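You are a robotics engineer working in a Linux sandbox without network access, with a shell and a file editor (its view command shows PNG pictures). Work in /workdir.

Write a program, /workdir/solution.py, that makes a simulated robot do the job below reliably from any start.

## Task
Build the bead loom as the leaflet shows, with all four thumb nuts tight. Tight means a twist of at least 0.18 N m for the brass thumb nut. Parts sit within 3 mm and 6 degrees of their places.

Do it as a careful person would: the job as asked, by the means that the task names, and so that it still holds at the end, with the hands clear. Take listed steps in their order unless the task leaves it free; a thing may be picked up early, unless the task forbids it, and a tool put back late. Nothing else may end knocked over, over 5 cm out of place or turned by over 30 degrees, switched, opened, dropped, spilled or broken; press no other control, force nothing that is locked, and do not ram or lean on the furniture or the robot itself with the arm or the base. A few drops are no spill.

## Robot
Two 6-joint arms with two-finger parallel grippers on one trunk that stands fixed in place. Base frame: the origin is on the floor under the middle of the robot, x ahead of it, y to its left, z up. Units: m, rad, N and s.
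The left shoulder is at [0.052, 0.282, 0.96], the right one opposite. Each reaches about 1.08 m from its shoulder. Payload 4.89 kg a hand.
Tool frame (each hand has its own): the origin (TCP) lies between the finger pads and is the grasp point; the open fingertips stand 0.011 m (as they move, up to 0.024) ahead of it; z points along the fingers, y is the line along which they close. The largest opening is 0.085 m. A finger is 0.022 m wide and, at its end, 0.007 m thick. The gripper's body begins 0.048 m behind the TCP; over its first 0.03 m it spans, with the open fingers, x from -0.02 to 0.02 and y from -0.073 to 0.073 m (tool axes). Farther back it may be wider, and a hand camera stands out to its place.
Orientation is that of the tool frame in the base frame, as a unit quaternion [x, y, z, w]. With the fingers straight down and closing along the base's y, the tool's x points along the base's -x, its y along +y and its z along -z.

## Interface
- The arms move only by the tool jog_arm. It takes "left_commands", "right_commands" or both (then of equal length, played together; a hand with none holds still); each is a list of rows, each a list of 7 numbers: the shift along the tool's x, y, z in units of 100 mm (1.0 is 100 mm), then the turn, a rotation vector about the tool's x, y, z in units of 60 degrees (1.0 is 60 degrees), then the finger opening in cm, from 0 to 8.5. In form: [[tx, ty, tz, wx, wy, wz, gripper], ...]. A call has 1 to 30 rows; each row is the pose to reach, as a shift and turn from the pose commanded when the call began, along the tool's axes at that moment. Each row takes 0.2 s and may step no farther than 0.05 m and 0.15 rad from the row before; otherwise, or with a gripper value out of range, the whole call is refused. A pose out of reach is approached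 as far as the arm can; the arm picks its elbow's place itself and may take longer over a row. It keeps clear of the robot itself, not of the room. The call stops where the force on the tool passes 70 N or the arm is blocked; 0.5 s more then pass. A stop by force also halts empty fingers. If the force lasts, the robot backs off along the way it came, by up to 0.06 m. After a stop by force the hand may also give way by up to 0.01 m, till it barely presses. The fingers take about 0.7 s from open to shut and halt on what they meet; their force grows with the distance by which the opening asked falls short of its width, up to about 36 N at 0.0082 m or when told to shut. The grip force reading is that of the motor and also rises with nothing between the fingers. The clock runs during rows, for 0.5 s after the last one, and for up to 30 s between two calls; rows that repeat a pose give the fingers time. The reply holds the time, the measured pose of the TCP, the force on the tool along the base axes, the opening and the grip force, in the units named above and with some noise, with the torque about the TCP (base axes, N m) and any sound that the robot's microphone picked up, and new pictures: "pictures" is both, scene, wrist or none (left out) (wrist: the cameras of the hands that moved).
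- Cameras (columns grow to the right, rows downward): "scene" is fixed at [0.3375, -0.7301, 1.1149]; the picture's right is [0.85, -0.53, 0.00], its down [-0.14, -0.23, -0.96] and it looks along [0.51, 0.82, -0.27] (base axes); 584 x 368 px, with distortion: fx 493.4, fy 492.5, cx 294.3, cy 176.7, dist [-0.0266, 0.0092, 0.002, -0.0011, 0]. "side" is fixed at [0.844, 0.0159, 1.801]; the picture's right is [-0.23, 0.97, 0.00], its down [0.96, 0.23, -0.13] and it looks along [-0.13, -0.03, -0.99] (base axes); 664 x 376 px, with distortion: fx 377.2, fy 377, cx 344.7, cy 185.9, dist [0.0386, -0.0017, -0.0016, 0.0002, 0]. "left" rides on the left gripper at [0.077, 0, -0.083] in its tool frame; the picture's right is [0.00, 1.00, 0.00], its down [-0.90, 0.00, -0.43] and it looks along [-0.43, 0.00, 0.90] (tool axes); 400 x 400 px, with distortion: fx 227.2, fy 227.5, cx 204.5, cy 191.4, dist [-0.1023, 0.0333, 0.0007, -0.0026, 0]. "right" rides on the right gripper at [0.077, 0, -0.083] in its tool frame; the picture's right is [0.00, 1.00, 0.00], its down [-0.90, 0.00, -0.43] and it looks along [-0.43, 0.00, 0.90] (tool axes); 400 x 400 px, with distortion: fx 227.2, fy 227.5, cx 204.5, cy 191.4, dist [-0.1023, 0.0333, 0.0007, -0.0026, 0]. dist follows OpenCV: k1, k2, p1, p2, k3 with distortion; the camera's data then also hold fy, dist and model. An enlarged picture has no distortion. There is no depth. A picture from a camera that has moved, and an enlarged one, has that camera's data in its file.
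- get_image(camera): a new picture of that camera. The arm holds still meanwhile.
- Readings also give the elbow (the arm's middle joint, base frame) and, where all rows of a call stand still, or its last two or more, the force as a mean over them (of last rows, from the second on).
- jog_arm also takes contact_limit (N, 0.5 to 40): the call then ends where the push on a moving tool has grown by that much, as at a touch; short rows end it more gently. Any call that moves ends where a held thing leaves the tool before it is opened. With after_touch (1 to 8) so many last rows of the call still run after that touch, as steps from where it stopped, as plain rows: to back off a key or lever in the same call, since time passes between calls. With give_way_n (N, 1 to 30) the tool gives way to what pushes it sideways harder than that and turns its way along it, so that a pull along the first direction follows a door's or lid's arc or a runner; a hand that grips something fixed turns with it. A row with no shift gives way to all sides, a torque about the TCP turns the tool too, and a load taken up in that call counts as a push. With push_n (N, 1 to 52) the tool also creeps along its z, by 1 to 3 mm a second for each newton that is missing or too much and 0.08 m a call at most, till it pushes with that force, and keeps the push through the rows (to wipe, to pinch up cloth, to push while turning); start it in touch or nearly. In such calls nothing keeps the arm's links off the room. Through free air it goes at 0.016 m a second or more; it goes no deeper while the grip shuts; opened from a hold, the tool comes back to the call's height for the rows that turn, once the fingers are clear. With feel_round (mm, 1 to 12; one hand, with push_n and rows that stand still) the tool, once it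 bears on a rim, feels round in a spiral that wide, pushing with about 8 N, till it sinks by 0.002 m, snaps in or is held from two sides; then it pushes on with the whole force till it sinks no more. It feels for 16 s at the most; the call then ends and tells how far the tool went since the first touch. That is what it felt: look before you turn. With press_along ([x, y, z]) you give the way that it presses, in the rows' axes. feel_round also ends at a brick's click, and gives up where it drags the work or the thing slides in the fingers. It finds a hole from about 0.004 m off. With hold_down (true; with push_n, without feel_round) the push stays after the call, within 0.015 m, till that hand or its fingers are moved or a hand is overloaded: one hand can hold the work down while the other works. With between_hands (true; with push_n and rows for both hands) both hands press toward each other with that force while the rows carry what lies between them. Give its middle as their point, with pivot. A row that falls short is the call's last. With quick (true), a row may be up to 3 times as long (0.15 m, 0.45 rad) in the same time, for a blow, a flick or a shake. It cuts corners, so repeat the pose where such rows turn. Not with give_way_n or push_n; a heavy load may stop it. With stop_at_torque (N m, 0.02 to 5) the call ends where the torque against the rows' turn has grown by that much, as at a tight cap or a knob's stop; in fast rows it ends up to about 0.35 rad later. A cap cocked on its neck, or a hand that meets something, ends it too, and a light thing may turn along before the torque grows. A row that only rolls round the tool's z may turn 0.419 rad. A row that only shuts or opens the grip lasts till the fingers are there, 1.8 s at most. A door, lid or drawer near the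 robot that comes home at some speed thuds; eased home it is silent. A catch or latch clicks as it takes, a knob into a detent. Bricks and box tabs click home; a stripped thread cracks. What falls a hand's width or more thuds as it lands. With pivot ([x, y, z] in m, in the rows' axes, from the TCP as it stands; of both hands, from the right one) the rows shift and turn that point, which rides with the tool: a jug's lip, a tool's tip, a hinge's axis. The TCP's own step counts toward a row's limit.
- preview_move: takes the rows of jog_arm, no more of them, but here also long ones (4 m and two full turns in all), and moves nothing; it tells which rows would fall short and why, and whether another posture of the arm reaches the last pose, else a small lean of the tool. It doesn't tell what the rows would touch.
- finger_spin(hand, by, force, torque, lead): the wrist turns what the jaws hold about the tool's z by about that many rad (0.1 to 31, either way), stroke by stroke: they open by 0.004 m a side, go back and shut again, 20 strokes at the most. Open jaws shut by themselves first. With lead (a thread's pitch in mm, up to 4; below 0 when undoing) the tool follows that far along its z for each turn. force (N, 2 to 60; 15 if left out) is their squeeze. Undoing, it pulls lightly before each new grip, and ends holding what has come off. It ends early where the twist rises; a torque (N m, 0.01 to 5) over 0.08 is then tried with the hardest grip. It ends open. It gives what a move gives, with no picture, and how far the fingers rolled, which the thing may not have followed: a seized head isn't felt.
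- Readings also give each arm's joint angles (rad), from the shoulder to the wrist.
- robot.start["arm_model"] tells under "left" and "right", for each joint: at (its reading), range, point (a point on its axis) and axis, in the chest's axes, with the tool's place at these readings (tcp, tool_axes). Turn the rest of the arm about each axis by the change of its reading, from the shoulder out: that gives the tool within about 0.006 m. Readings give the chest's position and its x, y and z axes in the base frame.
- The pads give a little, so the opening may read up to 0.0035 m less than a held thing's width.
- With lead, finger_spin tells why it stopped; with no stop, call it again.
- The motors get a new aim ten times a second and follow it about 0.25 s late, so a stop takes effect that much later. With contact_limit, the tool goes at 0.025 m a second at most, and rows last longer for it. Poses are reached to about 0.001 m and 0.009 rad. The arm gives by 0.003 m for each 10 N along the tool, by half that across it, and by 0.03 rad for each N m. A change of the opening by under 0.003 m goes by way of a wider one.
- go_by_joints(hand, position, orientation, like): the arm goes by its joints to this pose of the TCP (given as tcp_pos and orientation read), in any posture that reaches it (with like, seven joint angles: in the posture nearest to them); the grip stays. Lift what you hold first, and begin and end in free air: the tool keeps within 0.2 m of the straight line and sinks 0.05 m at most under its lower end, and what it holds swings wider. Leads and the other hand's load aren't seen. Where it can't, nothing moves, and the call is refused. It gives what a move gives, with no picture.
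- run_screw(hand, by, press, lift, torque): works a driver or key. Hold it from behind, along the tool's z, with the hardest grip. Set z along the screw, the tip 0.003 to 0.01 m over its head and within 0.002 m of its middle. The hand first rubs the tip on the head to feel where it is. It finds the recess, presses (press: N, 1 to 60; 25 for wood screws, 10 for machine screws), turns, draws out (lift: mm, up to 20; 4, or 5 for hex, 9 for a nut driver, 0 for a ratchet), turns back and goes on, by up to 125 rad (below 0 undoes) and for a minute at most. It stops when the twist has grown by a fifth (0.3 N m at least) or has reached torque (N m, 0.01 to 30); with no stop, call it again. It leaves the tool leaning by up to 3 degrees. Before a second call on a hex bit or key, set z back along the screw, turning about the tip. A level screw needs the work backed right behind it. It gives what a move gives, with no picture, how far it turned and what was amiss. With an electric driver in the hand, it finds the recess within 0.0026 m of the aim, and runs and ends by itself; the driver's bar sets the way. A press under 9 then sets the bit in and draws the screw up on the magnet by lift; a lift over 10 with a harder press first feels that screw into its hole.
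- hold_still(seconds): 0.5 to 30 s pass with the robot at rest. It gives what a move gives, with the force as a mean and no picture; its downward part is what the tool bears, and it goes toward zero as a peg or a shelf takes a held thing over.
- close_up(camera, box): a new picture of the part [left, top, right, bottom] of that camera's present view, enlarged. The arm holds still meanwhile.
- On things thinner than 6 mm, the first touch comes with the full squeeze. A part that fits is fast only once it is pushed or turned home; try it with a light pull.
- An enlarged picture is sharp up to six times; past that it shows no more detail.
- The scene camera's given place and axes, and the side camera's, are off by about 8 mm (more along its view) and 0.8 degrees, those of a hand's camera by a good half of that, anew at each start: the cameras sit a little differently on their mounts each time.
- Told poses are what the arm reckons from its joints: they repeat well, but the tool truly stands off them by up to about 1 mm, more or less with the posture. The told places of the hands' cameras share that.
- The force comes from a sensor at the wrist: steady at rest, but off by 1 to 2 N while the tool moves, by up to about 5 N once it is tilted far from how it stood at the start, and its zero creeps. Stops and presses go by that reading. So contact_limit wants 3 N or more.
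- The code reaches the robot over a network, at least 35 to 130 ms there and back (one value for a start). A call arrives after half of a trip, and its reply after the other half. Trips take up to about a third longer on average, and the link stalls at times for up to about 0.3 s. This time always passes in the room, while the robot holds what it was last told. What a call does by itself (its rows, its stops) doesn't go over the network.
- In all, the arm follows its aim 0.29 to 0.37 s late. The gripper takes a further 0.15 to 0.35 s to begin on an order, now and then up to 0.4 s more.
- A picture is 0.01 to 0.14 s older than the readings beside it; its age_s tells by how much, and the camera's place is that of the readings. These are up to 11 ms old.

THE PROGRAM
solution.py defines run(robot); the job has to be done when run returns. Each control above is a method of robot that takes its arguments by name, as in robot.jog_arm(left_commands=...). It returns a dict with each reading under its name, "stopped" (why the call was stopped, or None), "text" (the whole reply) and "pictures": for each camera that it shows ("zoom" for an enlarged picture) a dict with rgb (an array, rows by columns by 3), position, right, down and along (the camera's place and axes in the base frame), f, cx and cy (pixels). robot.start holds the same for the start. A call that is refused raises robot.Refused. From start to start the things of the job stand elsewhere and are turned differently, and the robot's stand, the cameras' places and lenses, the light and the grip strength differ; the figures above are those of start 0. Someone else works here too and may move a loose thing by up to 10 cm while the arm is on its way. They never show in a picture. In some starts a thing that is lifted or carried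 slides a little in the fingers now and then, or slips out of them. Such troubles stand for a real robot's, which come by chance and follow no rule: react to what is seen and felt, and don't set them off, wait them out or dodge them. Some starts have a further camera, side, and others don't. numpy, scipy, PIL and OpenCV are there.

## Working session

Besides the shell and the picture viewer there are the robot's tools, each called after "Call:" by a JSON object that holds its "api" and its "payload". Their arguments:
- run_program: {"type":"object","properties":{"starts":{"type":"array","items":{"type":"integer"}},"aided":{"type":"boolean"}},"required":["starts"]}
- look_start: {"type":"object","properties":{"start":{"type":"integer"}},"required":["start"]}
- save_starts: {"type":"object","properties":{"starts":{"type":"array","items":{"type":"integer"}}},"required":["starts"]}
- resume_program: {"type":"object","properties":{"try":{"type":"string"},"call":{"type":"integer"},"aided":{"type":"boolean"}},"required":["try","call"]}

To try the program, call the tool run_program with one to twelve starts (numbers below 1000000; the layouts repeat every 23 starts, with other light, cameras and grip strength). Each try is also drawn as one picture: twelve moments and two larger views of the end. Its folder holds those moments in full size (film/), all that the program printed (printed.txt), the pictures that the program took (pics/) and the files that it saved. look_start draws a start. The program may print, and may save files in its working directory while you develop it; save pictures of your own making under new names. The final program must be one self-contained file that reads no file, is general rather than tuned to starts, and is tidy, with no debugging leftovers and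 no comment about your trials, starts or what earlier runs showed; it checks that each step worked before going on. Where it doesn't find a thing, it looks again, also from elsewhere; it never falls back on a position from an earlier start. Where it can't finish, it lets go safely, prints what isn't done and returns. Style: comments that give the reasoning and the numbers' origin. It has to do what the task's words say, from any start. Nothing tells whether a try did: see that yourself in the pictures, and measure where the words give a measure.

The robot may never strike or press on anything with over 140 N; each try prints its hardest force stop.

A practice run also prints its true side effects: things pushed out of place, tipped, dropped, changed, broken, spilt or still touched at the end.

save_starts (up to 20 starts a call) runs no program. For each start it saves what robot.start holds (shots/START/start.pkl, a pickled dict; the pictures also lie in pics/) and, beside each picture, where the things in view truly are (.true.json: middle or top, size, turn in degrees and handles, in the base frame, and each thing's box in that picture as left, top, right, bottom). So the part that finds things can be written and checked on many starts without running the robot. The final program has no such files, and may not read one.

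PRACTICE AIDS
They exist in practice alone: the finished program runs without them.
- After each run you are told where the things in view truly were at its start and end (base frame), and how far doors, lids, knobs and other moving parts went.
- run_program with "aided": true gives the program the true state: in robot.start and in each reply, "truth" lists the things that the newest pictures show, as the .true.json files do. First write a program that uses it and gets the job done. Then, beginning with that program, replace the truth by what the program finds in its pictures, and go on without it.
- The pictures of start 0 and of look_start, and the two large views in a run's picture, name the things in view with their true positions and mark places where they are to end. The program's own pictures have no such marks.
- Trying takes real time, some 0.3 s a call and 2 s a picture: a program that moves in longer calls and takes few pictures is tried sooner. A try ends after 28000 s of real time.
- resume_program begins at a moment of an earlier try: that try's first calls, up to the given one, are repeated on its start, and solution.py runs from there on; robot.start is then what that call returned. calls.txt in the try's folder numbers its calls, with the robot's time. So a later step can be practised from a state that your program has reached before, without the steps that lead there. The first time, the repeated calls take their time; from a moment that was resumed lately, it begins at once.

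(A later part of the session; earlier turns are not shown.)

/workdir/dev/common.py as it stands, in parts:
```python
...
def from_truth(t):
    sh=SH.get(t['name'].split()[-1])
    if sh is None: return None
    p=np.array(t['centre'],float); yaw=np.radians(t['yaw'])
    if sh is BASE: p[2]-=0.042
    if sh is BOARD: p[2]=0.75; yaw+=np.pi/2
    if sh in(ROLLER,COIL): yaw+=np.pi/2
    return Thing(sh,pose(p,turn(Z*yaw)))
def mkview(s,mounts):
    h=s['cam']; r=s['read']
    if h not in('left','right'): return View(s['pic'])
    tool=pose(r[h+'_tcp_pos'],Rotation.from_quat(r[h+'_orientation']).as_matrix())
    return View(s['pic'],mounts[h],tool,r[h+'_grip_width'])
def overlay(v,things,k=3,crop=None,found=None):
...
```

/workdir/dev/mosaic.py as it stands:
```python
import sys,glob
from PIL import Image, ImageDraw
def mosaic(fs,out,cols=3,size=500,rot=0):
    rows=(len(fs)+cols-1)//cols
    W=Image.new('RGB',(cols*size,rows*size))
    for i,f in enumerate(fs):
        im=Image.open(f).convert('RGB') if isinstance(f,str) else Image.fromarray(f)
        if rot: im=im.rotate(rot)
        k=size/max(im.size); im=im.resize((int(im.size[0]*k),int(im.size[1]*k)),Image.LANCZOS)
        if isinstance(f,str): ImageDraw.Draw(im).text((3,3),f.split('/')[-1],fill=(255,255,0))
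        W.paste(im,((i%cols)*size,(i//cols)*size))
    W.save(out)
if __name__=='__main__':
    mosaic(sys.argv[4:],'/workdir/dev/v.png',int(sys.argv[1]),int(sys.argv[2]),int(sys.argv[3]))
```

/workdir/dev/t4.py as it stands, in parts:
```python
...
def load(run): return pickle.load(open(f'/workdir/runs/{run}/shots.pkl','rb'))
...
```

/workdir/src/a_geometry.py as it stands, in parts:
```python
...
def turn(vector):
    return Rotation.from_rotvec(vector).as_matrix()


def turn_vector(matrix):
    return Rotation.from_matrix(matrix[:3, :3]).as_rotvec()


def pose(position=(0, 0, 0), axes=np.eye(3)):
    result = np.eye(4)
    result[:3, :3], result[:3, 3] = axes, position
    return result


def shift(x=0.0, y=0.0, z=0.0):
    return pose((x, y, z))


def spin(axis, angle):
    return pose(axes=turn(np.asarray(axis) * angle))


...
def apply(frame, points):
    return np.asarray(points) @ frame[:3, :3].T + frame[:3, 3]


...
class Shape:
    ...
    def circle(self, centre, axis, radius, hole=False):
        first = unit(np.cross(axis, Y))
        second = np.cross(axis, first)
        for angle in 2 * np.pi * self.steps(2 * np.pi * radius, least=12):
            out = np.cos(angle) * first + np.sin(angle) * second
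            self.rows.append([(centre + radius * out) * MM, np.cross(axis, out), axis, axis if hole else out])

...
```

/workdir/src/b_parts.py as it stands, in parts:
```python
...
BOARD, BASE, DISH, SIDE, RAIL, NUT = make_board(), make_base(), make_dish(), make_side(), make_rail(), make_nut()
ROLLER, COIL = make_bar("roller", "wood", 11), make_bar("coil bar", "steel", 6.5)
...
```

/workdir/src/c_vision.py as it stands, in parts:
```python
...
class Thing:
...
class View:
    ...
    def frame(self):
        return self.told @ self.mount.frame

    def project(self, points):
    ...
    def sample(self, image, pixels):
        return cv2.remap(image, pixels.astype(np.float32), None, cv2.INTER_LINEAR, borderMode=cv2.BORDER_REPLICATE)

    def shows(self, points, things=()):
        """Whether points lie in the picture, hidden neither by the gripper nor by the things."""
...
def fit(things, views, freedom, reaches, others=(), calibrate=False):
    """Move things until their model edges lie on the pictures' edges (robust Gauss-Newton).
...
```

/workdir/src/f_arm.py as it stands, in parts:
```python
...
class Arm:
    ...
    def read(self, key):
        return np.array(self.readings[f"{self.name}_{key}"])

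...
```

Call:
{"api": "run_program", "payload": {"starts": [1,2,5,7,9,11,17], "aided": true}}

```text
start 1: the program ran to its end; ended at 34 s after 22 calls; force stops 0; side effects: none; picture: runs/012_start1/film.png
truly, at the start (base frame, m): bead loom base middle [0.922, 0.031, 0.792], turned -90.0 degrees; teal bead dish middle [0.776, 0.038, 0.759], turned 28.0 degrees; notched loom side middle [0.857, 0.221, 0.775], turned 0.0 degrees; loom cap rail middle [0.858, -0.159, 0.762], turned 0.0 degrees; warp roller middle [0.932, 0.34, 0.766], turned -90.0 degrees; coil bar middle [0.933, -0.275, 0.766], turned -90.0 degrees; notched loom side middle [0.788, 0.293, 0.775], turned -177.0 degrees; loom cap rail middle [0.858, -0.209, 0.762], turned 0.0 degrees; warp roller middle [0.797, 0.34, 0.766], turned -90.0 degrees; coil bar middle [0.798, -0.275, 0.766], turned -90.0 degrees; brass thumb nut middle [0.746, -0.114, 0.757], turned -69.0 degrees; brass thumb nut middle [0.815, -0.119, 0.757], turned 51.0 degrees; brass thumb nut middle [0.85, -0.315, 0.757], turned -63.0 degrees; brass thumb nut middle [0.699, 0.122, 0.757], turned 2.0 degrees
truly, at the end (base frame, m): bead loom base middle [0.922, 0.031, 0.792], turned -90.0 degrees; teal bead dish middle [0.776, 0.038, 0.759], turned 28.0 degrees; notched loom side middle [0.857, 0.221, 0.775], turned 0.0 degrees; loom cap rail middle [0.858, -0.159, 0.762], turned 0.0 degrees; warp roller middle [0.932, 0.34, 0.766], turned -90.0 degrees; coil bar middle [0.933, -0.275, 0.766], turned -90.0 degrees; notched loom side middle [0.788, 0.293, 0.775], turned -177.0 degrees; loom cap rail middle [0.858, -0.209, 0.762], turned 0.0 degrees; warp roller middle [0.797, 0.34, 0.766],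 turned -90.0 degrees; coil bar middle [0.798, -0.275, 0.766], turned -90.0 degrees; brass thumb nut middle [0.746, -0.114, 0.757], turned -69.0 degrees; brass thumb nut middle [0.815, -0.119, 0.757], turned 51.0 degrees; brass thumb nut middle [0.85, -0.315, 0.757], turned -63.0 degrees; brass thumb nut middle [0.699, 0.122, 0.757], turned 2.0 degrees; blue bead board middle [0.857, 0.031, 0.753], turned -90.0 degrees; bead loom leaflet middle [1.137, 0.092, 0.873], turned -87.0 degrees
wall 7373 7419 ['left', 'right']

start 2: the program ran to its end; ended at 34 s after 22 calls; force stops 0; side effects: none; picture: runs/012_start2/film.png
truly, at the start (base frame, m): bead loom base middle [0.672, 0.566, 0.792], turned -45.0 degrees; teal bead dish middle [0.52, 0.52, 0.759], turned -45.0 degrees; notched loom side middle [0.491, 0.654, 0.775], turned 45.0 degrees; loom cap rail middle [0.76, 0.385, 0.762], turned 45.0 degrees; warp roller middle [0.46, 0.791, 0.766], turned -45.0 degrees; coil bar middle [0.895, 0.356, 0.766], turned -45.0 degrees; notched loom side middle [0.387, 0.659, 0.775], turned 45.0 degrees; loom cap rail middle [0.795, 0.35, 0.762], turned 45.0 degrees; warp roller middle [0.365, 0.696, 0.766], turned -45.0 degrees; coil bar middle [0.8, 0.261, 0.766], turned -45.0 degrees; brass thumb nut middle [0.669, 0.355, 0.757], turned -149.0 degrees; brass thumb nut middle [0.573, 0.296, 0.747], turned 41.0 degrees; brass thumb nut middle [0.467, 0.409, 0.747], turned 28.0 degrees; brass thumb nut middle [0.799, 0.195, 0.757], turned 78.0 degrees
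truly, at the end (base frame, m): bead loom base middle [0.672, 0.566, 0.792], turned -45.0 degrees; teal bead dish middle [0.52, 0.52, 0.759], turned -45.0 degrees; notched loom side middle [0.491, 0.654, 0.775], turned 45.0 degrees; loom cap rail middle [0.76, 0.385, 0.762], turned 45.0 degrees; warp roller middle [0.46, 0.791, 0.766], turned -45.0 degrees; coil bar middle [0.895, 0.356, 0.766], turned -45.0 degrees; notched loom side middle [0.387, 0.659, 0.775], turned 45.0 degrees; loom cap rail middle [0.795, 0.35, 0.762], turned 45.0 degrees; warp roller middle [0.365, 0.696, 0.766], turned -45.0 degrees; coil bar middle [0.8, 0.261, 0.766], turned -45.0 degrees; brass thumb nut middle [0.669, 0.355, 0.757], turned -149.0 degrees; brass thumb nut middle [0.573, 0.296, 0.747], turned 41.0 degrees; brass thumb nut middle [0.467, 0.409, 0.747], turned 28.0 degrees; brass thumb nut middle [0.799, 0.195, 0.757], turned 78.0 degrees; blue bead board middle [0.626, 0.52, 0.753], turned -45.0 degrees; bead loom leaflet middle [0.777, 0.762, 0.873], turned -47.0 degrees
wall 7373 7418 ['left']

start 5: the program ran to its end; ended at 33 s after 22 calls; force stops 0; side effects: none; picture: runs/012_start5/film.png
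truly, at the start (base frame, m): bead loom base middle [0.925, -0.025, 0.792], turned -90.0 degrees; teal bead dish middle [0.678, -0.109, 0.755], turned -88.0 degrees; notched loom side middle [0.86, 0.165, 0.775], turned 0.0 degrees; loom cap rail middle [0.86, -0.215, 0.762], turned 0.0 degrees; warp roller middle [0.935, 0.284, 0.766], turned -90.0 degrees; coil bar middle [0.935, -0.331, 0.766], turned -90.0 degrees; notched loom side middle [0.913, 0.386, 0.748], turned 173.0 degrees; loom cap rail middle [0.86, -0.265, 0.762], turned 0.0 degrees; warp roller middle [0.8, 0.284, 0.766], turned -90.0 degrees; coil bar middle [0.8, -0.331, 0.766], turned -90.0 degrees; brass thumb nut middle [0.739, -0.371, 0.757], turned 146.0 degrees; brass thumb nut middle [0.818, -0.096, 0.757], turned 141.0 degrees; brass thumb nut middle [0.685, 0.135, 0.749], turned -81.0 degrees; brass thumb nut middle [0.837, -0.039, 0.757], turned -26.0 degrees
truly, at the end (base frame, m): bead loom base middle [0.925, -0.025, 0.792], turned -90.0 degrees; teal bead dish middle [0.678, -0.109, 0.755], turned -88.0 degrees; notched loom side middle [0.86, 0.165, 0.775], turned 0.0 degrees; loom cap rail middle [0.86, -0.215, 0.762], turned 0.0 degrees; warp roller middle [0.935, 0.284, 0.766], turned -90.0 degrees; coil bar middle [0.935, -0.331, 0.766], turned -90.0 degrees; notched loom side middle [0.913, 0.386, 0.748], turned 173.0 degrees; loom cap rail middle [0.86, -0.265, 0.762], turned 0.0 degrees; warp roller middle [0.8, 0.284, 0.766], turned -90.0 degrees; coil bar middle [0.8, -0.331, 0.766], turned -90.0 degrees; brass thumb nut middle [0.739, -0.371, 0.757], turned 146.0 degrees; brass thumb nut middle [0.818, -0.096, 0.757], turned 141.0 degrees; brass thumb nut middle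 [0.685, 0.135, 0.749], turned -81.0 degrees; brass thumb nut middle [0.837, -0.039, 0.757], turned -26.0 degrees; blue bead board middle [0.86, -0.025, 0.753], turned -90.0 degrees; bead loom leaflet middle [1.145, -0.031, 0.873], turned -90.0 degrees
wall 7372 7417 ['left', 'right']

start 7: the program ran to its end; ended at 35 s after 22 calls; force stops 0; side effects: none; picture: runs/012_start7/film.png
truly, at the start (base frame, m): bead loom base middle [0.925, 0.025, 0.792], turned -90.0 degrees; teal bead dish middle [0.791, 0.117, 0.759], turned 151.0 degrees; notched loom side middle [0.86, 0.215, 0.775], turned 0.0 degrees; loom cap rail middle [0.86, -0.165, 0.762], turned 0.0 degrees; warp roller middle [0.935, 0.334, 0.766], turned -90.0 degrees; coil bar middle [0.935, -0.281, 0.766], turned -90.0 degrees; notched loom side middle [0.86, 0.27, 0.775], turned 0.0 degrees; loom cap rail middle [0.86, -0.215, 0.762], turned 0.0 degrees; warp roller middle [0.8, 0.334, 0.766], turned -90.0 degrees; coil bar middle [0.8, -0.281, 0.766], turned -90.0 degrees; brass thumb nut middle [0.688, 0.11, 0.752], turned 64.0 degrees; brass thumb nut middle [0.733, 0.038, 0.757], turned -80.0 degrees; brass thumb nut middle [0.687, -0.223, 0.752], turned -98.0 degrees; brass thumb nut middle [0.68, 0.19, 0.747], turned 92.0 degrees
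truly, at the end (base frame, m): bead loom base middle [0.925, 0.025, 0.792], turned -90.0 degrees; teal bead dish middle [0.791, 0.117, 0.759], turned 151.0 degrees; notched loom side middle [0.86, 0.215, 0.775], turned 0.0 degrees; loom cap rail middle [0.86, -0.165, 0.762], turned 0.0 degrees; warp roller middle [0.935, 0.334, 0.766], turned -90.0 degrees; coil bar middle [0.935, -0.281, 0.766], turned -90.0 degrees; notched loom side middle [0.86, 0.27, 0.775], turned 0.0 degrees; loom cap rail middle [0.86, -0.215, 0.762], turned 0.0 degrees; warp roller middle [0.8, 0.334, 0.766], turned -90.0 degrees; coil bar middle [0.8, -0.281, 0.766], turned -90.0 degrees; brass thumb nut middle [0.688, 0.11, 0.752], turned 64.0 degrees; brass thumb nut middle [0.733, 0.038, 0.757], turned -80.0 degrees; brass thumb nut middle [0.687, -0.223, 0.752], turned -98.0 degrees; brass thumb nut middle [0.68, 0.19, 0.747], turned 92.0 degrees; blue bead board middle [0.86, 0.025, 0.753], turned -90.0 degrees; bead loom leaflet middle [1.129, 0.04, 0.873], turned -89.0 degrees
wall 7324 7374 ['left', 'right']

start 9: the program ran to its end; ended at 33 s after 22 calls; force stops 0; side effects: none; picture: runs/012_start9/film.png
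truly, at the start (base frame, m): bead loom base middle [0.925, 0.075, 0.792], turned -90.0 degrees; teal bead dish middle [0.734, 0.177, 0.759], turned 35.0 degrees; notched loom side middle [0.86, 0.265, 0.775], turned 0.0 degrees; loom cap rail middle [0.86, -0.115, 0.762], turned 0.0 degrees; warp roller middle [0.935, 0.384, 0.766], turned -90.0 degrees; coil bar middle [0.935, -0.231, 0.766], turned -90.0 degrees; notched loom side middle [0.781, 0.466, 0.748], turned -180.0 degrees; loom cap rail middle [0.86, -0.165, 0.762], turned 0.0 degrees; warp roller middle [0.8, 0.384, 0.766], turned -90.0 degrees; coil bar middle [0.8, -0.231, 0.766], turned -90.0 degrees; brass thumb nut middle [0.874, 0.339, 0.757], turned 111.0 degrees; brass thumb nut middle [0.686, -0.093, 0.751], turned -98.0 degrees; brass thumb nut middle [0.701, -0.25, 0.757], turned -162.0 degrees; brass thumb nut middle [0.707, -0.004, 0.757], turned -115.0 degrees; blue bead board middle [0.86, 0.075, 0.753], turned -90.0 degrees
truly, at the end (base frame, m): bead loom base middle [0.925, 0.075, 0.792], turned -90.0 degrees; teal bead dish middle [0.734, 0.177, 0.759], turned 35.0 degrees; notched loom side middle [0.86, 0.265, 0.775], turned 0.0 degrees; loom cap rail middle [0.86, -0.115, 0.762], turned 0.0 degrees; warp roller middle [0.935, 0.384, 0.766], turned -90.0 degrees; coil bar middle [0.935, -0.231, 0.766], turned -90.0 degrees; notched loom side middle [0.781, 0.466, 0.748], turned -180.0 degrees; loom cap rail middle [0.86, -0.165, 0.762], turned 0.0 degrees; warp roller middle [0.8, 0.384, 0.766], turned -90.0 degrees; coil bar middle [0.8, -0.231, 0.766], turned -90.0 degrees; brass thumb nut middle [0.874, 0.339, 0.757], turned 111.0 degrees; brass thumb nut middle [0.686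, -0.093, 0.751], turned -98.0 degrees; brass thumb nut middle [0.701, -0.25, 0.757], turned -162.0 degrees; brass thumb nut middle [0.707, -0.004, 0.757], turned -115.0 degrees; blue bead board middle [0.86, 0.075, 0.753], turned -90.0 degrees; bead loom leaflet middle [1.141, 0.037, 0.873], turned -90.0 degrees
wall 7324 7372 ['left', 'right']

start 11: the program ran to its end; ended at 32 s after 22 calls; force stops 0; side effects: none; picture: runs/012_start11/film.png
truly, at the start (base frame, m): bead loom base middle [0.925, 0.075, 0.792], turned -90.0 degrees; teal bead dish middle [0.747, 0.118, 0.759], turned 147.0 degrees; notched loom side middle [0.86, 0.265, 0.775], turned 0.0 degrees; loom cap rail middle [0.86, -0.115, 0.762], turned 0.0 degrees; warp roller middle [0.935, 0.384, 0.766], turned -90.0 degrees; coil bar middle [0.935, -0.231, 0.766], turned -90.0 degrees; notched loom side middle [0.828, 0.337, 0.775], turned 6.0 degrees; loom cap rail middle [0.86, -0.165, 0.762], turned 0.0 degrees; warp roller middle [0.8, 0.384, 0.766], turned -90.0 degrees; coil bar middle [0.8, -0.231, 0.766], turned -90.0 degrees; brass thumb nut middle [0.687, 0.272, 0.751], turned -155.0 degrees; brass thumb nut middle [0.697, -0.034, 0.757], turned 81.0 degrees; brass thumb nut middle [0.799, -0.068, 0.757], turned 12.0 degrees; brass thumb nut middle [0.76, -0.295, 0.749], turned -76.0 degrees; blue bead board middle [0.86, 0.075, 0.753], turned -90.0 degrees
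truly, at the end (base frame, m): bead loom base middle [0.925, 0.075, 0.792], turned -90.0 degrees; teal bead dish middle [0.747, 0.118, 0.759], turned 147.0 degrees; notched loom side middle [0.86, 0.265, 0.775], turned 0.0 degrees; loom cap rail middle [0.86, -0.115, 0.762], turned 0.0 degrees; warp roller middle [0.935, 0.384, 0.766], turned -90.0 degrees; coil bar middle [0.935, -0.231, 0.766], turned -90.0 degrees; notched loom side middle [0.828, 0.337, 0.775], turned 6.0 degrees; loom cap rail middle [0.86, -0.165, 0.762], turned 0.0 degrees; warp roller middle [0.8, 0.384, 0.766], turned -90.0 degrees; coil bar middle [0.8, -0.231, 0.766], turned -90.0 degrees; brass thumb nut middle [0.687, 0.272, 0.751], turned -155.0 degrees; brass thumb nut middle [0.697, -0.034, 0.757], turned 81.0 degrees; brass thumb nut middle [0.799, -0.068, 0.757], turned 12.0 degrees; brass thumb nut middle [0.76, -0.295, 0.749], turned -76.0 degrees; blue bead board middle [0.86, 0.075, 0.753], turned -90.0 degrees; bead loom leaflet middle [1.129, 0.019, 0.873], turned -90.0 degrees
wall 7324 7372 ['left', 'right']

start 17: the program ran to its end; ended at 35 s after 22 calls; force stops 0; side effects: none; picture: runs/012_start17/film.png
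truly, at the start (base frame, m): bead loom base middle [0.875, 0.075, 0.792], turned -90.0 degrees; teal bead dish middle [0.699, 0.455, 0.755], turned -172.0 degrees; notched loom side middle [0.81, 0.265, 0.775], turned 0.0 degrees; loom cap rail middle [0.81, -0.115, 0.762], turned 0.0 degrees; warp roller middle [0.885, 0.384, 0.766], turned -90.0 degrees; coil bar middle [0.885, -0.231, 0.766], turned -90.0 degrees; notched loom side middle [0.81, 0.32, 0.775], turned 0.0 degrees; loom cap rail middle [0.81, -0.165, 0.762], turned 0.0 degrees; warp roller middle [0.75, 0.384, 0.766], turned -90.0 degrees; coil bar middle [0.75, -0.231, 0.766], turned -90.0 degrees; brass thumb nut middle [0.736, 0.229, 0.757], turned 17.0 degrees; brass thumb nut middle [0.767, -0.3, 0.747], turned -22.0 degrees; brass thumb nut middle [0.79, 0.156, 0.757], turned -2.0 degrees; brass thumb nut middle [0.637, 0.285, 0.751], turned 156.0 degrees
truly, at the end (base frame, m): bead loom base middle [0.875, 0.075, 0.792], turned -90.0 degrees; teal bead dish middle [0.699, 0.455, 0.755], turned -172.0 degrees; notched loom side middle [0.81, 0.265, 0.775], turned 0.0 degrees; loom cap rail middle [0.81, -0.115, 0.762], turned 0.0 degrees; warp roller middle [0.885, 0.384, 0.766], turned -90.0 degrees; coil bar middle [0.885, -0.231, 0.766], turned -90.0 degrees; notched loom side middle [0.81, 0.32, 0.775], turned 0.0 degrees; loom cap rail middle [0.81, -0.165, 0.762], turned 0.0 degrees; warp roller middle [0.75, 0.384, 0.766], turned -90.0 degrees; coil bar middle [0.75, -0.231, 0.766], turned -90.0 degrees; brass thumb nut middle [0.736, 0.229, 0.757], turned 17.0 degrees; brass thumb nut middle [0.767, -0.3, 0.747], turned -22.0 degrees; brass thumb nut middle [0.79, 0.156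, 0.757], turned -2.0 degrees; brass thumb nut middle [0.637, 0.285, 0.751], turned 156.0 degrees; blue bead board middle [0.81, 0.075, 0.753], turned -90.0 degrees; bead loom leaflet middle [1.083, 0.107, 0.873], turned -92.0 degrees
wall 7324 7376 ['left', 'right']
```

```bash
cd /workdir; cat runs/012*/printed.txt
```

```text
wall 7373 7419 ['left', 'right']
wall 7324 7372 ['left', 'right']
wall 7324 7376 ['left', 'right']
wall 7373 7418 ['left']
wall 7372 7417 ['left', 'right']
wall 7324 7374 ['left', 'right']
wall 7324 7372 ['left', 'right']
```

```bash
cd /workdir && python3 - <<'E'
import pickle,sys
sys.path.insert(0,'dev')
from mosaic import mosaic
ims=[]
for s in (1,2,5,7,9,11,17):
    S=pickle.load(open(f'runs/012_start{s}/shots.pkl','rb'))
    ims+=[S[i]['pic']['rgb'] for i in (0,3,5,7,9)]
mosaic(ims,'dev/v.png',5,300)
E
```

```text
(no output)
```

View /workdir/dev/v.png

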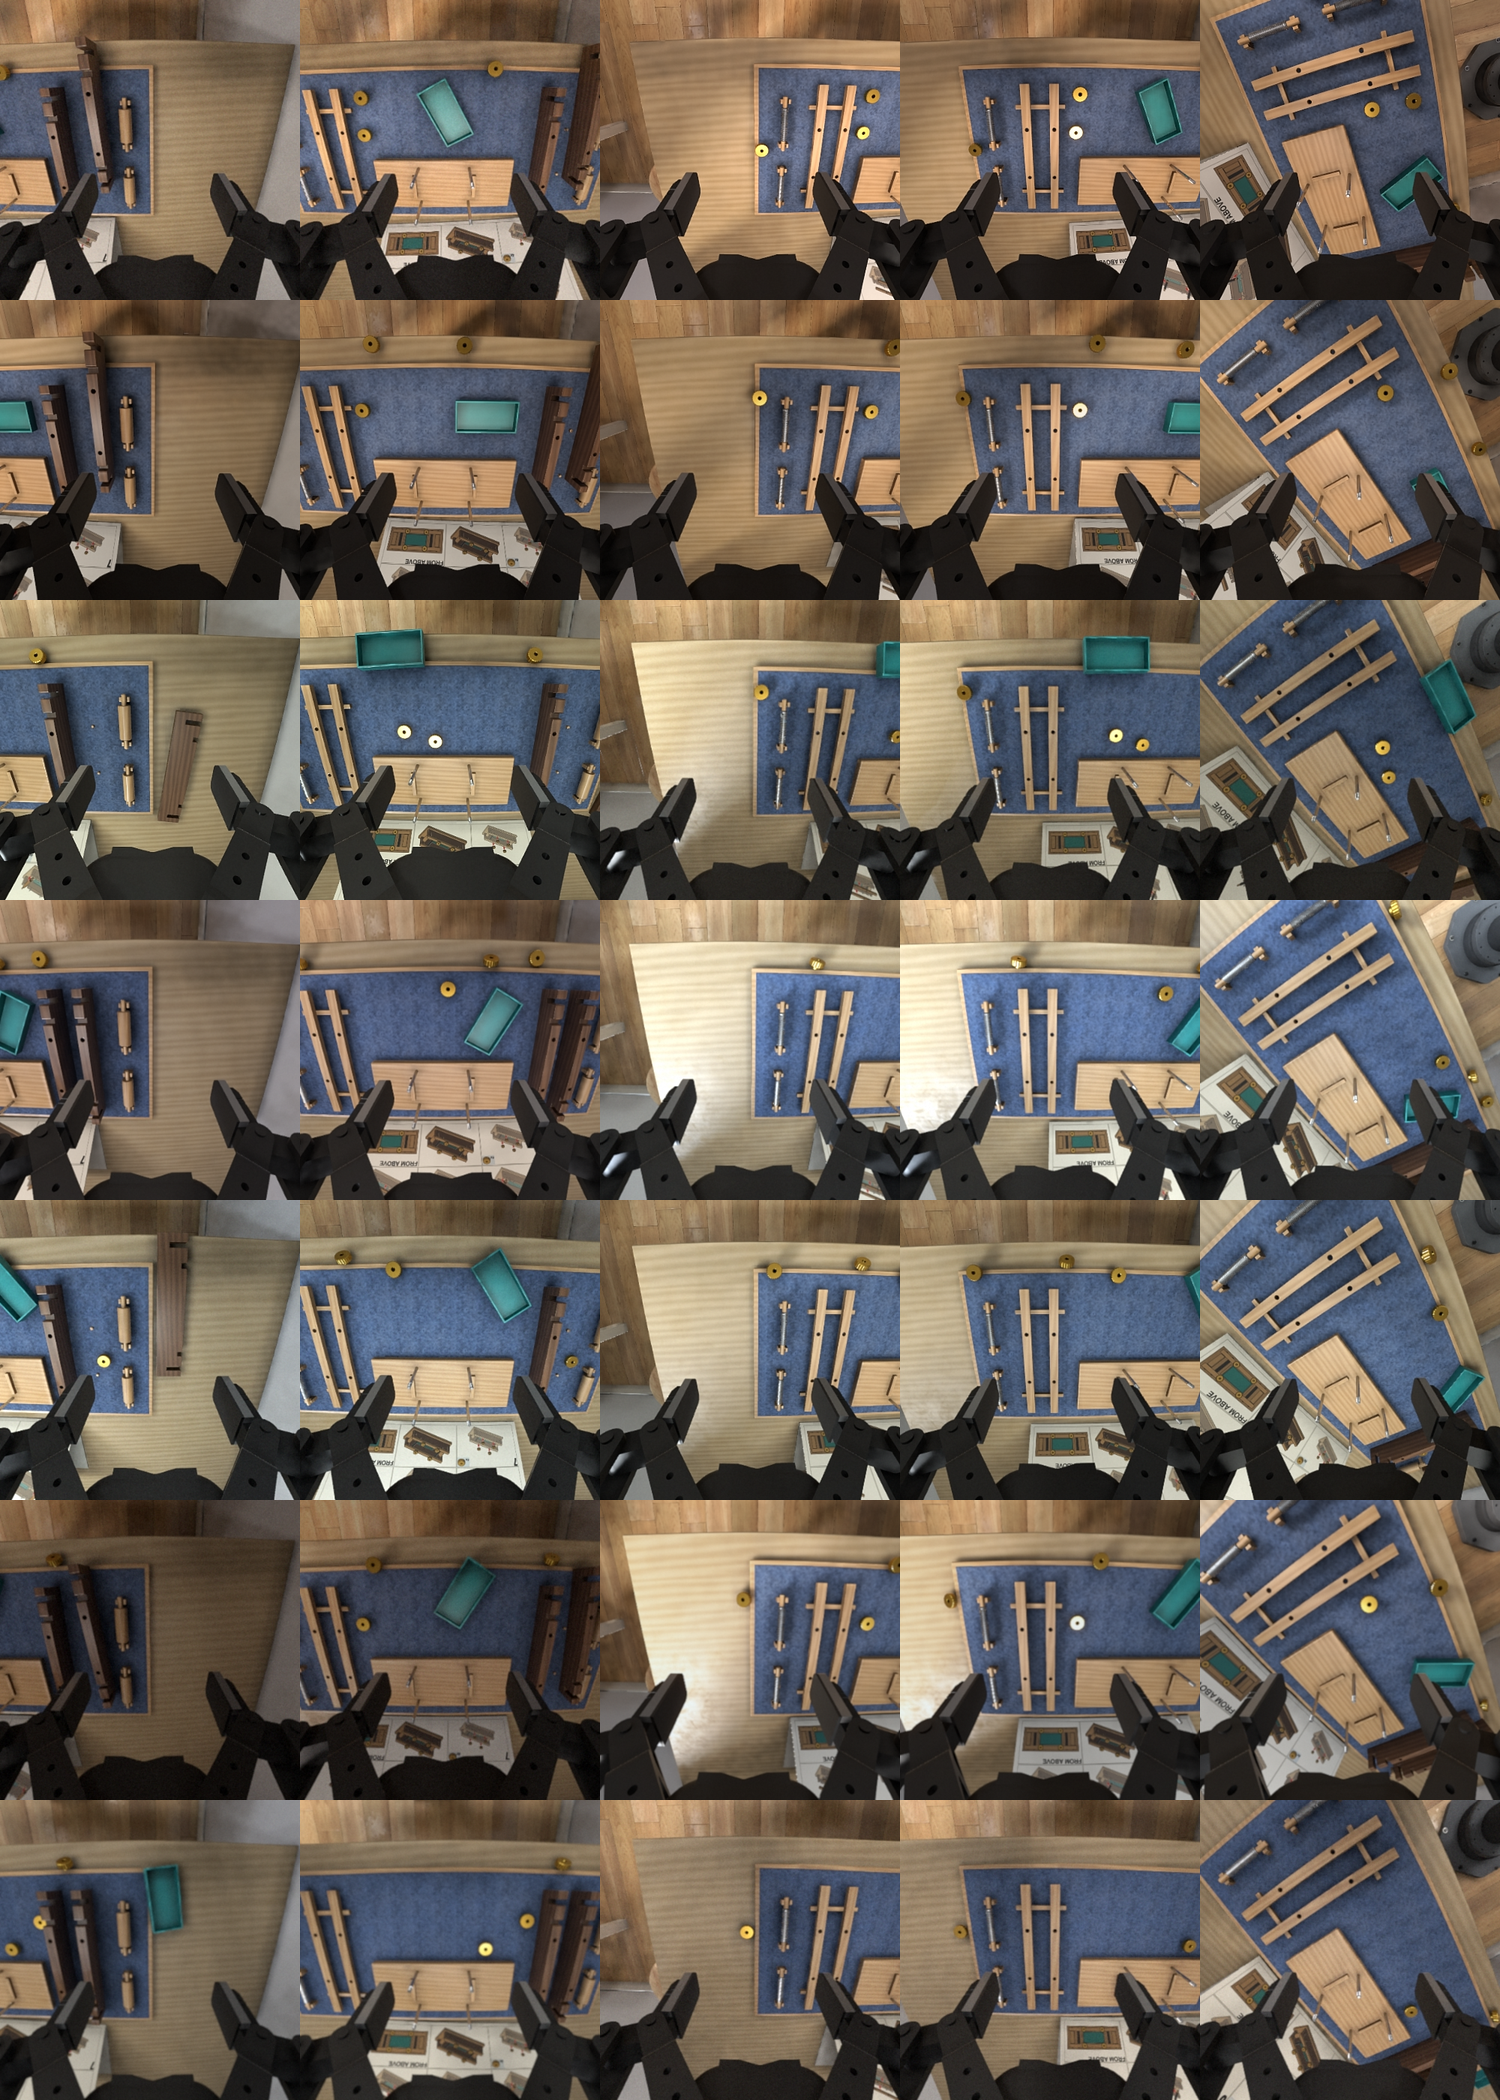

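```bash
cd /workdir && cat > dev/colours.py <<'E'
from common import *
import matplotlib; matplotlib.use('Agg')
import matplotlib.pyplot as plt
runs=sorted(glob.glob('/workdir/runs/012_*'))+['/workdir/runs/008_start13']
data={}
def feat(c):
    l=np.log(c+4.0); return np.stack([l[...,0]-l[...,1],l[...,2]-l[...,1],l.mean(-1)],-1)
for r in runs:
    S=pickle.load(open(r+'/shots.pkl','rb'))
    mounts={h:Thing(None,np.eye(4)) for h in('left','right')}
    T={}
    for s in S:
        for t in s['truth']:
            if from_truth(t): T[(t['name'],tuple(np.round(t['centre'],2)))]=t
    rails=[t for t in T.values() if 'rail' in t['name']]
    board=Thing(BOARD,pose([*np.mean([t['centre'][:2] for t in rails[:2]],0),0.75],turn(Z*np.radians(rails[0]['yaw'])))@shift(y=0.215))
    for h in mounts:
        V=[mkview(s,mounts) for s in S if s['cam']==h]
        if not V: continue
        things=[]
        for t in T.values():
            th=from_truth(t)
            if th.shape is BOARD: continue
            if th.shape is SIDE and t['tilt']>80: th.frame=th.frame@spin(X,np.pi/2)
            elif t['tilt']>5 and th.shape not in(ROLLER,COIL): continue
            things.append(th)
        fit([board]+[t for t in things if t.shape in(BASE,RAIL)],V,[0.002]*3+[1e-3]*2+[0.01],[8,5,3,2],others=[t for t in things if t.shape not in(BASE,RAIL)],calibrate=True)
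        fit(things,V,[0.002]*3+[1e-3]*2+[0.01],[3,2])
        print(r[-7:],h,mounts[h].position*1000,np.degrees(turn_vector(mounts[h].frame)),' '.join(f'{t.shape.name[:4]}{t.support:.2f}' for t in [board]+things))
        for v in V:
            img=cv2.GaussianBlur(v.image,(0,0),0.8)
            def take(W): 
                W=W[v.shows(W,things)]
                return feat(v.sample(img,v.project(W)[None])[0]) if len(W) else np.zeros((0,3))
            rng=np.random.default_rng(0)
            F=take(apply(board.frame,rng.uniform([-0.15,-0.34,0],[0.15,0.34,0],(600,3)))); F=F[F[:,1]>0.1]
            ref=np.median(F,0)
            data.setdefault('ref',[]).append(ref[None]); data.setdefault('felt',[]).append(F[:150]-ref)
            P=rng.uniform([-0.2,-0.5,-0.01],[0.17,0.5,-0.01],(500,3)); P=P[(abs(P[:,0])>0.175)|(abs(P[:,1])>0.37)]
            data.setdefault('table',[]).append(take(apply(board.frame,P))-ref)
            for t in things:
                sh=t.shape; z=sh.high[2]
                if sh is BASE: P=rng.uniform([-0.13,-0.05,0.016],[0.13,0.05,0.016],(60,3))
                elif sh is DISH: P=rng.uniform([-0.05,-0.022,0.009],[0.05,0.022,0.009],(60,3))
                elif sh is NUT: a=rng.uniform(0,7,30); P=np.stack([0.008*np.cos(a),0.008*np.sin(a),z+0*a],1)
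                elif sh in(ROLLER,COIL): P=rng.uniform([-0.027,-0.3*z,z],[0.027,0.3*z,z],(30,3))
                elif sh is RAIL: P=rng.uniform([-0.12,-0.004,z],[0.12,0.004,z],(30,3))
                else: P=np.concatenate([rng.uniform([-0.07,-0.004,z],[0.07,0.004,z],(30,3))]+[rng.uniform([-0.1,y,-0.02],[0.1,y,0.012],(30,3)) for y in(-0.008,0.008)])
                data.setdefault(sh.name,[]).append(take(apply(t.frame,P))-ref)
data={k:np.concatenate(v) for k,v in data.items()}
pickle.dump(data,open('/workdir/dev/colours.pkl','wb'))
fig,ax=plt.subplots(1,3,figsize=(21,8))
for k,v in data.items():
    print(k,len(v),np.percentile(v,[5,50,95],axis=0).T.round(2).tolist())
    if k=='ref': continue
    v=v[np.random.permutation(len(v))[:700]]
    for a,(i,j) in zip(ax,((0,1),(1,2),(0,2))): a.plot(v[:,i],v[:,j],'.',ms=3,label=k)
ax[0].legend(markerscale=6); plt.tight_layout(); plt.savefig('/workdir/dev/v.png',dpi=75)
E
cd dev && time python3 colours.py
```

```text
Traceback (most recent call last):
  File "/workdir/dev/colours.py", line 2, in <module>
    import matplotlib; matplotlib.use('Agg')
    ^^^^^^^^^^^^^^^^^
ModuleNotFoundError: No module named 'matplotlib'

real	0m0.455s
user	0m0.536s
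sys	0m0.071s
```

```bash
cd /workdir/dev && python3 - <<'E'
s=open('colours.py').read()
s=s.replace("import matplotlib; matplotlib.use('Agg')\nimport matplotlib.pyplot as plt\n","")
s=s[:s.index("fig,ax=")]+'''
im=np.full((640,1920,3),255,np.uint8)
cols=[(0,0,255),(150,150,0),(255,0,0),(0,200,200),(80,40,0),(255,0,255),(255,140,0),(120,120,120),(0,180,0)]
rng_=[(-0.9,1.4),(-2.0,0.4),(-1.8,1.8)]
for n,(k,v) in enumerate([kv for kv in data.items() if kv[0]!='ref']):
    print(k,len(v),np.percentile(v,[5,50,95],axis=0).T.round(2).tolist())
    v=v[np.random.permutation(len(v))[:900]]
    cv2.putText(im,k,(10,20+18*n),0,0.6,cols[n],2)
    for a,(i,j) in enumerate(((0,1),(1,2),(0,2))):
        for p in v: cv2.circle(im,(int(a*640+640*(p[i]-rng_[i][0])/np.ptp(rng_[i])),int(640-640*(p[j]-rng_[j][0])/np.ptp(rng_[j]))),1,cols[n],-1)
print('ref',np.percentile(data['ref'],[0,50,100],axis=0).T)
cv2.imwrite('/workdir/dev/v.png',im[...,::-1])
'''
open('colours.py','w').write(s)
E
time python3 colours.py
```

```text
_start1 left [-1.02 -0.32 -6.43] [0.07 0.17 0.08] boar0.00 base0.82 dish0.83 side0.95 rail0.95 roll0.79 coil0.81 side0.92 rail0.96 roll0.80 coil0.00 nut0.83 nut0.88 nut0.00 nut0.81
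_start1 right [-0.59  0.37 -5.5 ] [-0.16 -0.51 -0.02] boar0.00 base0.84 dish0.90 side0.93 rail0.95 roll0.78 coil0.77 side0.95 rail0.86 roll0.10 coil0.74 nut0.88 nut0.87 nut0.90 nut0.68
start11 left [ 3.73  1.1  -4.66] [-0.09  0.15  0.43] boar0.00 base0.76 dish0.87 side0.92 rail0.90 roll0.69 coil0.80 side0.89 rail0.97 roll0.75 coil0.00 nut0.84 nut0.78
start11 right [2.55 1.53 5.42] [-0.22  0.41 -0.09] boar0.00 base0.75 dish0.77 side0.94 rail0.94 roll0.52 coil0.58 side0.84 rail0.86 roll0.00 coil0.62 nut0.79 nut0.84
start17 left [ 1.69 -2.15 -2.88] [-0.05  0.13 -0.04] boar0.00 base0.58 side0.47 rail0.65 roll0.30 coil0.22 side0.31 rail0.78 roll0.42 coil0.00 nut0.31 nut0.00 nut0.25
start17 right [-2.38 -0.22 -2.08] [-0.36 -0.27 -0.38] boar0.00 base0.78 side0.90 rail0.92 roll0.50 coil0.49 side0.96 rail0.84 roll0.00 coil0.52 nut0.85 nut0.85 nut0.78
_start2 left [-0.87  1.41  0.17] [-0.12 -0.26 -0.35] boar0.00 base0.83 dish0.80 side0.94 rail0.97 roll0.80 coil0.73 side0.94 rail0.87 roll0.81 coil0.65 nut0.88 nut0.84 nut0.83 nut0.90
_start5 left [ 0.    4.76 -2.08] [-0.22  0.01  0.01] boar0.00 base0.84 side0.94 rail0.98 roll0.85 coil0.72 side0.89 rail0.98 roll0.84 coil0.00 nut0.00 nut0.88 nut0.89
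_start5 right [ 1.39 -4.75 -6.54] [-0.37  0.1  -0.11] boar0.00 base0.80 side0.93 rail0.96 roll0.82 coil0.41 side0.00 rail0.83 roll0.00 coil0.59 nut0.88 nut0.86 nut0.80
_start7 left [ 0.24 -3.59 -1.24] [0.11 0.17 0.  ] boar0.00 base0.83 dish0.83 side0.94 rail0.95 roll0.72 coil0.69 side0.88 rail0.91 roll0.79 coil0.00 nut0.86 nut0.83
_start7 right [-0.63 -3.1  -5.74] [ 0.41  0.38 -0.31] boar0.00 base0.80 dish0.79 side0.88 rail0.95 roll0.67 coil0.54 side0.96 rail0.81 roll0.00 coil0.58 nut0.87 nut0.82
_start9 left [-1.59 -1.11 -0.64] [-0.35  0.3  -0.47] boar0.00 base0.80 dish0.84 side0.95 rail0.94 roll0.79 coil0.57 side0.80 rail0.97 roll0.78 coil0.00 nut0.82 nut0.00 nut0.83
_start9 right [-1.33 -3.31 -6.29] [0.21 0.19 0.23] boar0.00 base0.79 dish0.84 side0.91 rail0.97 roll0.47 coil0.66 side0.10 rail0.89 roll0.00 coil0.66 nut0.85 nut0.88 nut0.83
start13 left [ 1.56 -1.92 -1.63] [ 0.04  0.07 -0.19] boar0.00 base0.86 dish0.76 side0.89 rail0.93 roll0.80 coil0.70 side0.88 rail0.96 roll0.81 coil0.00 nut0.82 nut0.00 nut0.88 nut0.87
start13 right [-3.62 -2.21 -3.67] [ 0.05  0.36 -0.26] boar0.00 base0.79 dish0.55 side0.36 rail0.88 roll0.48 coil0.58 side0.66 rail0.88 roll0.16 coil0.63 nut0.77 nut0.75 nut0.72 nut0.83
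felt 11675 [[-0.03, -0.0, 0.07], [-0.06, 0.0, 0.02], [-0.44, -0.0, 0.23]]
table 3496 [[0.25, 0.3, 0.32], [-0.53, -0.49, -0.39], [0.0, 0.41, 0.83]]
base 3290 [[0.33, 0.36, 0.39], [-0.58, -0.53, -0.47], [0.41, 0.59, 0.77]]
dish 2208 [[-0.95, -0.48, -0.19], [-0.27, -0.25, -0.24], [-0.66, 0.23, 0.53]]
side 4746 [[0.21, 0.38, 0.48], [-0.52, -0.38, -0.15], [-1.02, -0.12, 0.51]]
rail 2840 [[0.32, 0.35, 0.4], [-0.57, -0.51, -0.45], [-0.08, 0.55, 0.71]]
roller 1974 [[0.32, 0.37, 0.41], [-0.58, -0.53, -0.47], [0.19, 0.48, 0.73]]
coil bar 2095 [[0.11, 0.16, 0.19], [-0.28, -0.23, -0.18], [-0.07, 0.43, 0.78]]
nut 4036 [[0.17, 0.4, 0.44], [-1.19, -1.09, -0.41], [-0.31, 0.24, 1.0]]
ref [[-0.23 -0.17 -0.07]
 [ 0.19  0.25  0.3 ]
 [ 3.8   4.47  4.73]]
real	0m7.929s
user	0m11.739s
sys	0m0.060s
```

View /workdir/dev/v.png

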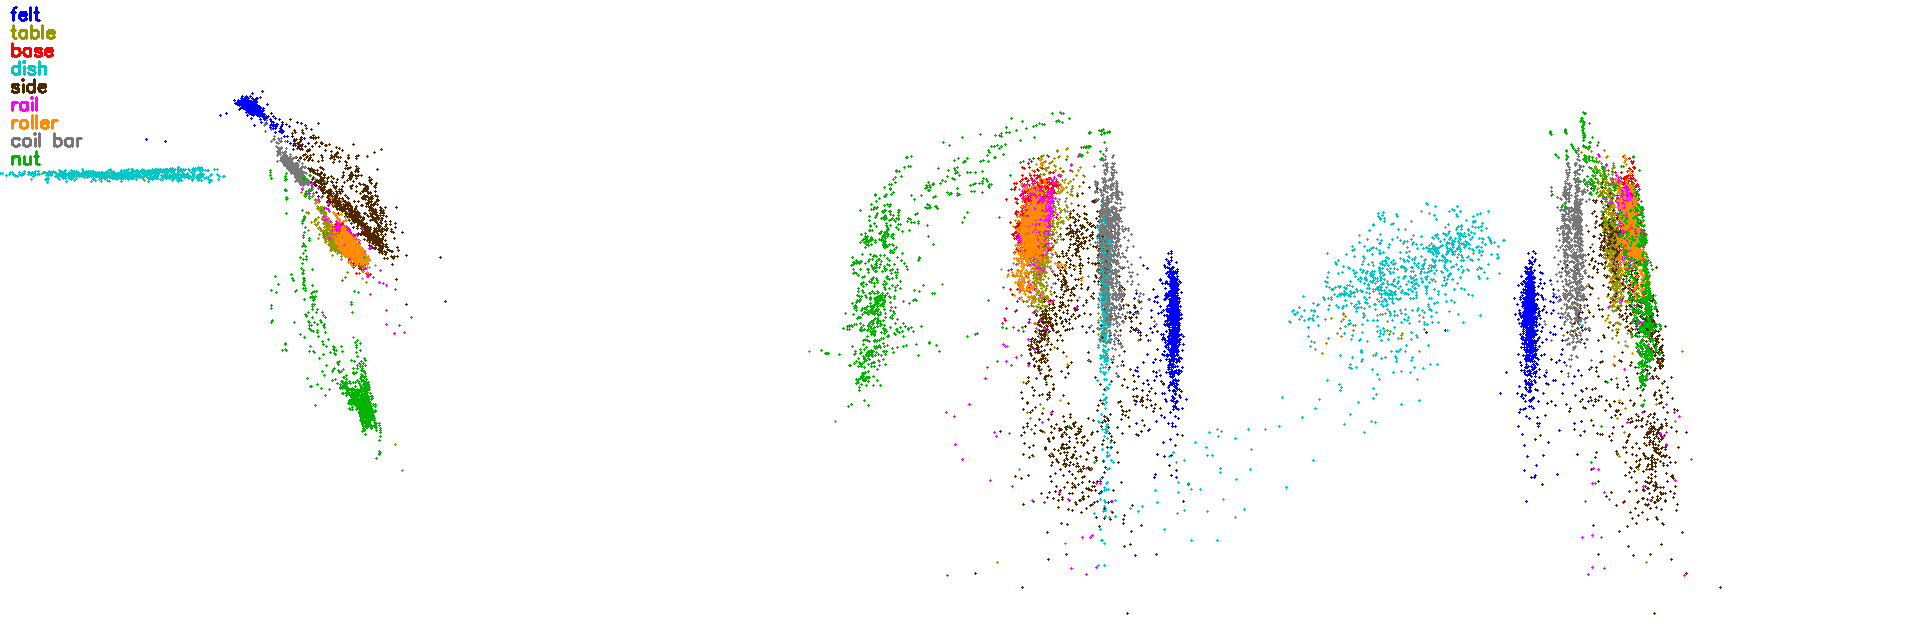

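```bash
cd /workdir/dev && cat > t6.py <<'E'
from common import *
S=pickle.load(open('/workdir/runs/012_start17/shots.pkl','rb'))
mounts={h:Thing(None,np.eye(4)) for h in('left','right')}
T={}
for s in S:
    for t in s['truth']:
        if from_truth(t): T[(t['name'],tuple(np.round(t['centre'],2)))]=t
things=[from_truth(t) for t in T.values() if 'board' not in t['name']]
V=[mkview(s,mounts) for s in S if s['cam']=='left']
fit([t for t in things if t.shape in(BASE,RAIL)],V,[0.002]*3+[1e-3]*2+[0.01],[8,5,3,2],others=[t for t in things if t.shape not in(BASE,RAIL)],calibrate=True)
print([s['pic'].get('age_s') for s in S],[ (s['pic']['f'],s['pic']['cx']) for s in S[:2]])
mosaic([overlay(v,things,2) for v in V]+[V[3].rgb],'v.png',3,700)
E
python3 t6.py
```

```text
[0.073, 0.091, 0.075, 0.072, 0.089, 0.081, 0.066, 0.093, 0.07, 0.077] [(227.2, 204.5), (227.2, 204.5)]
```

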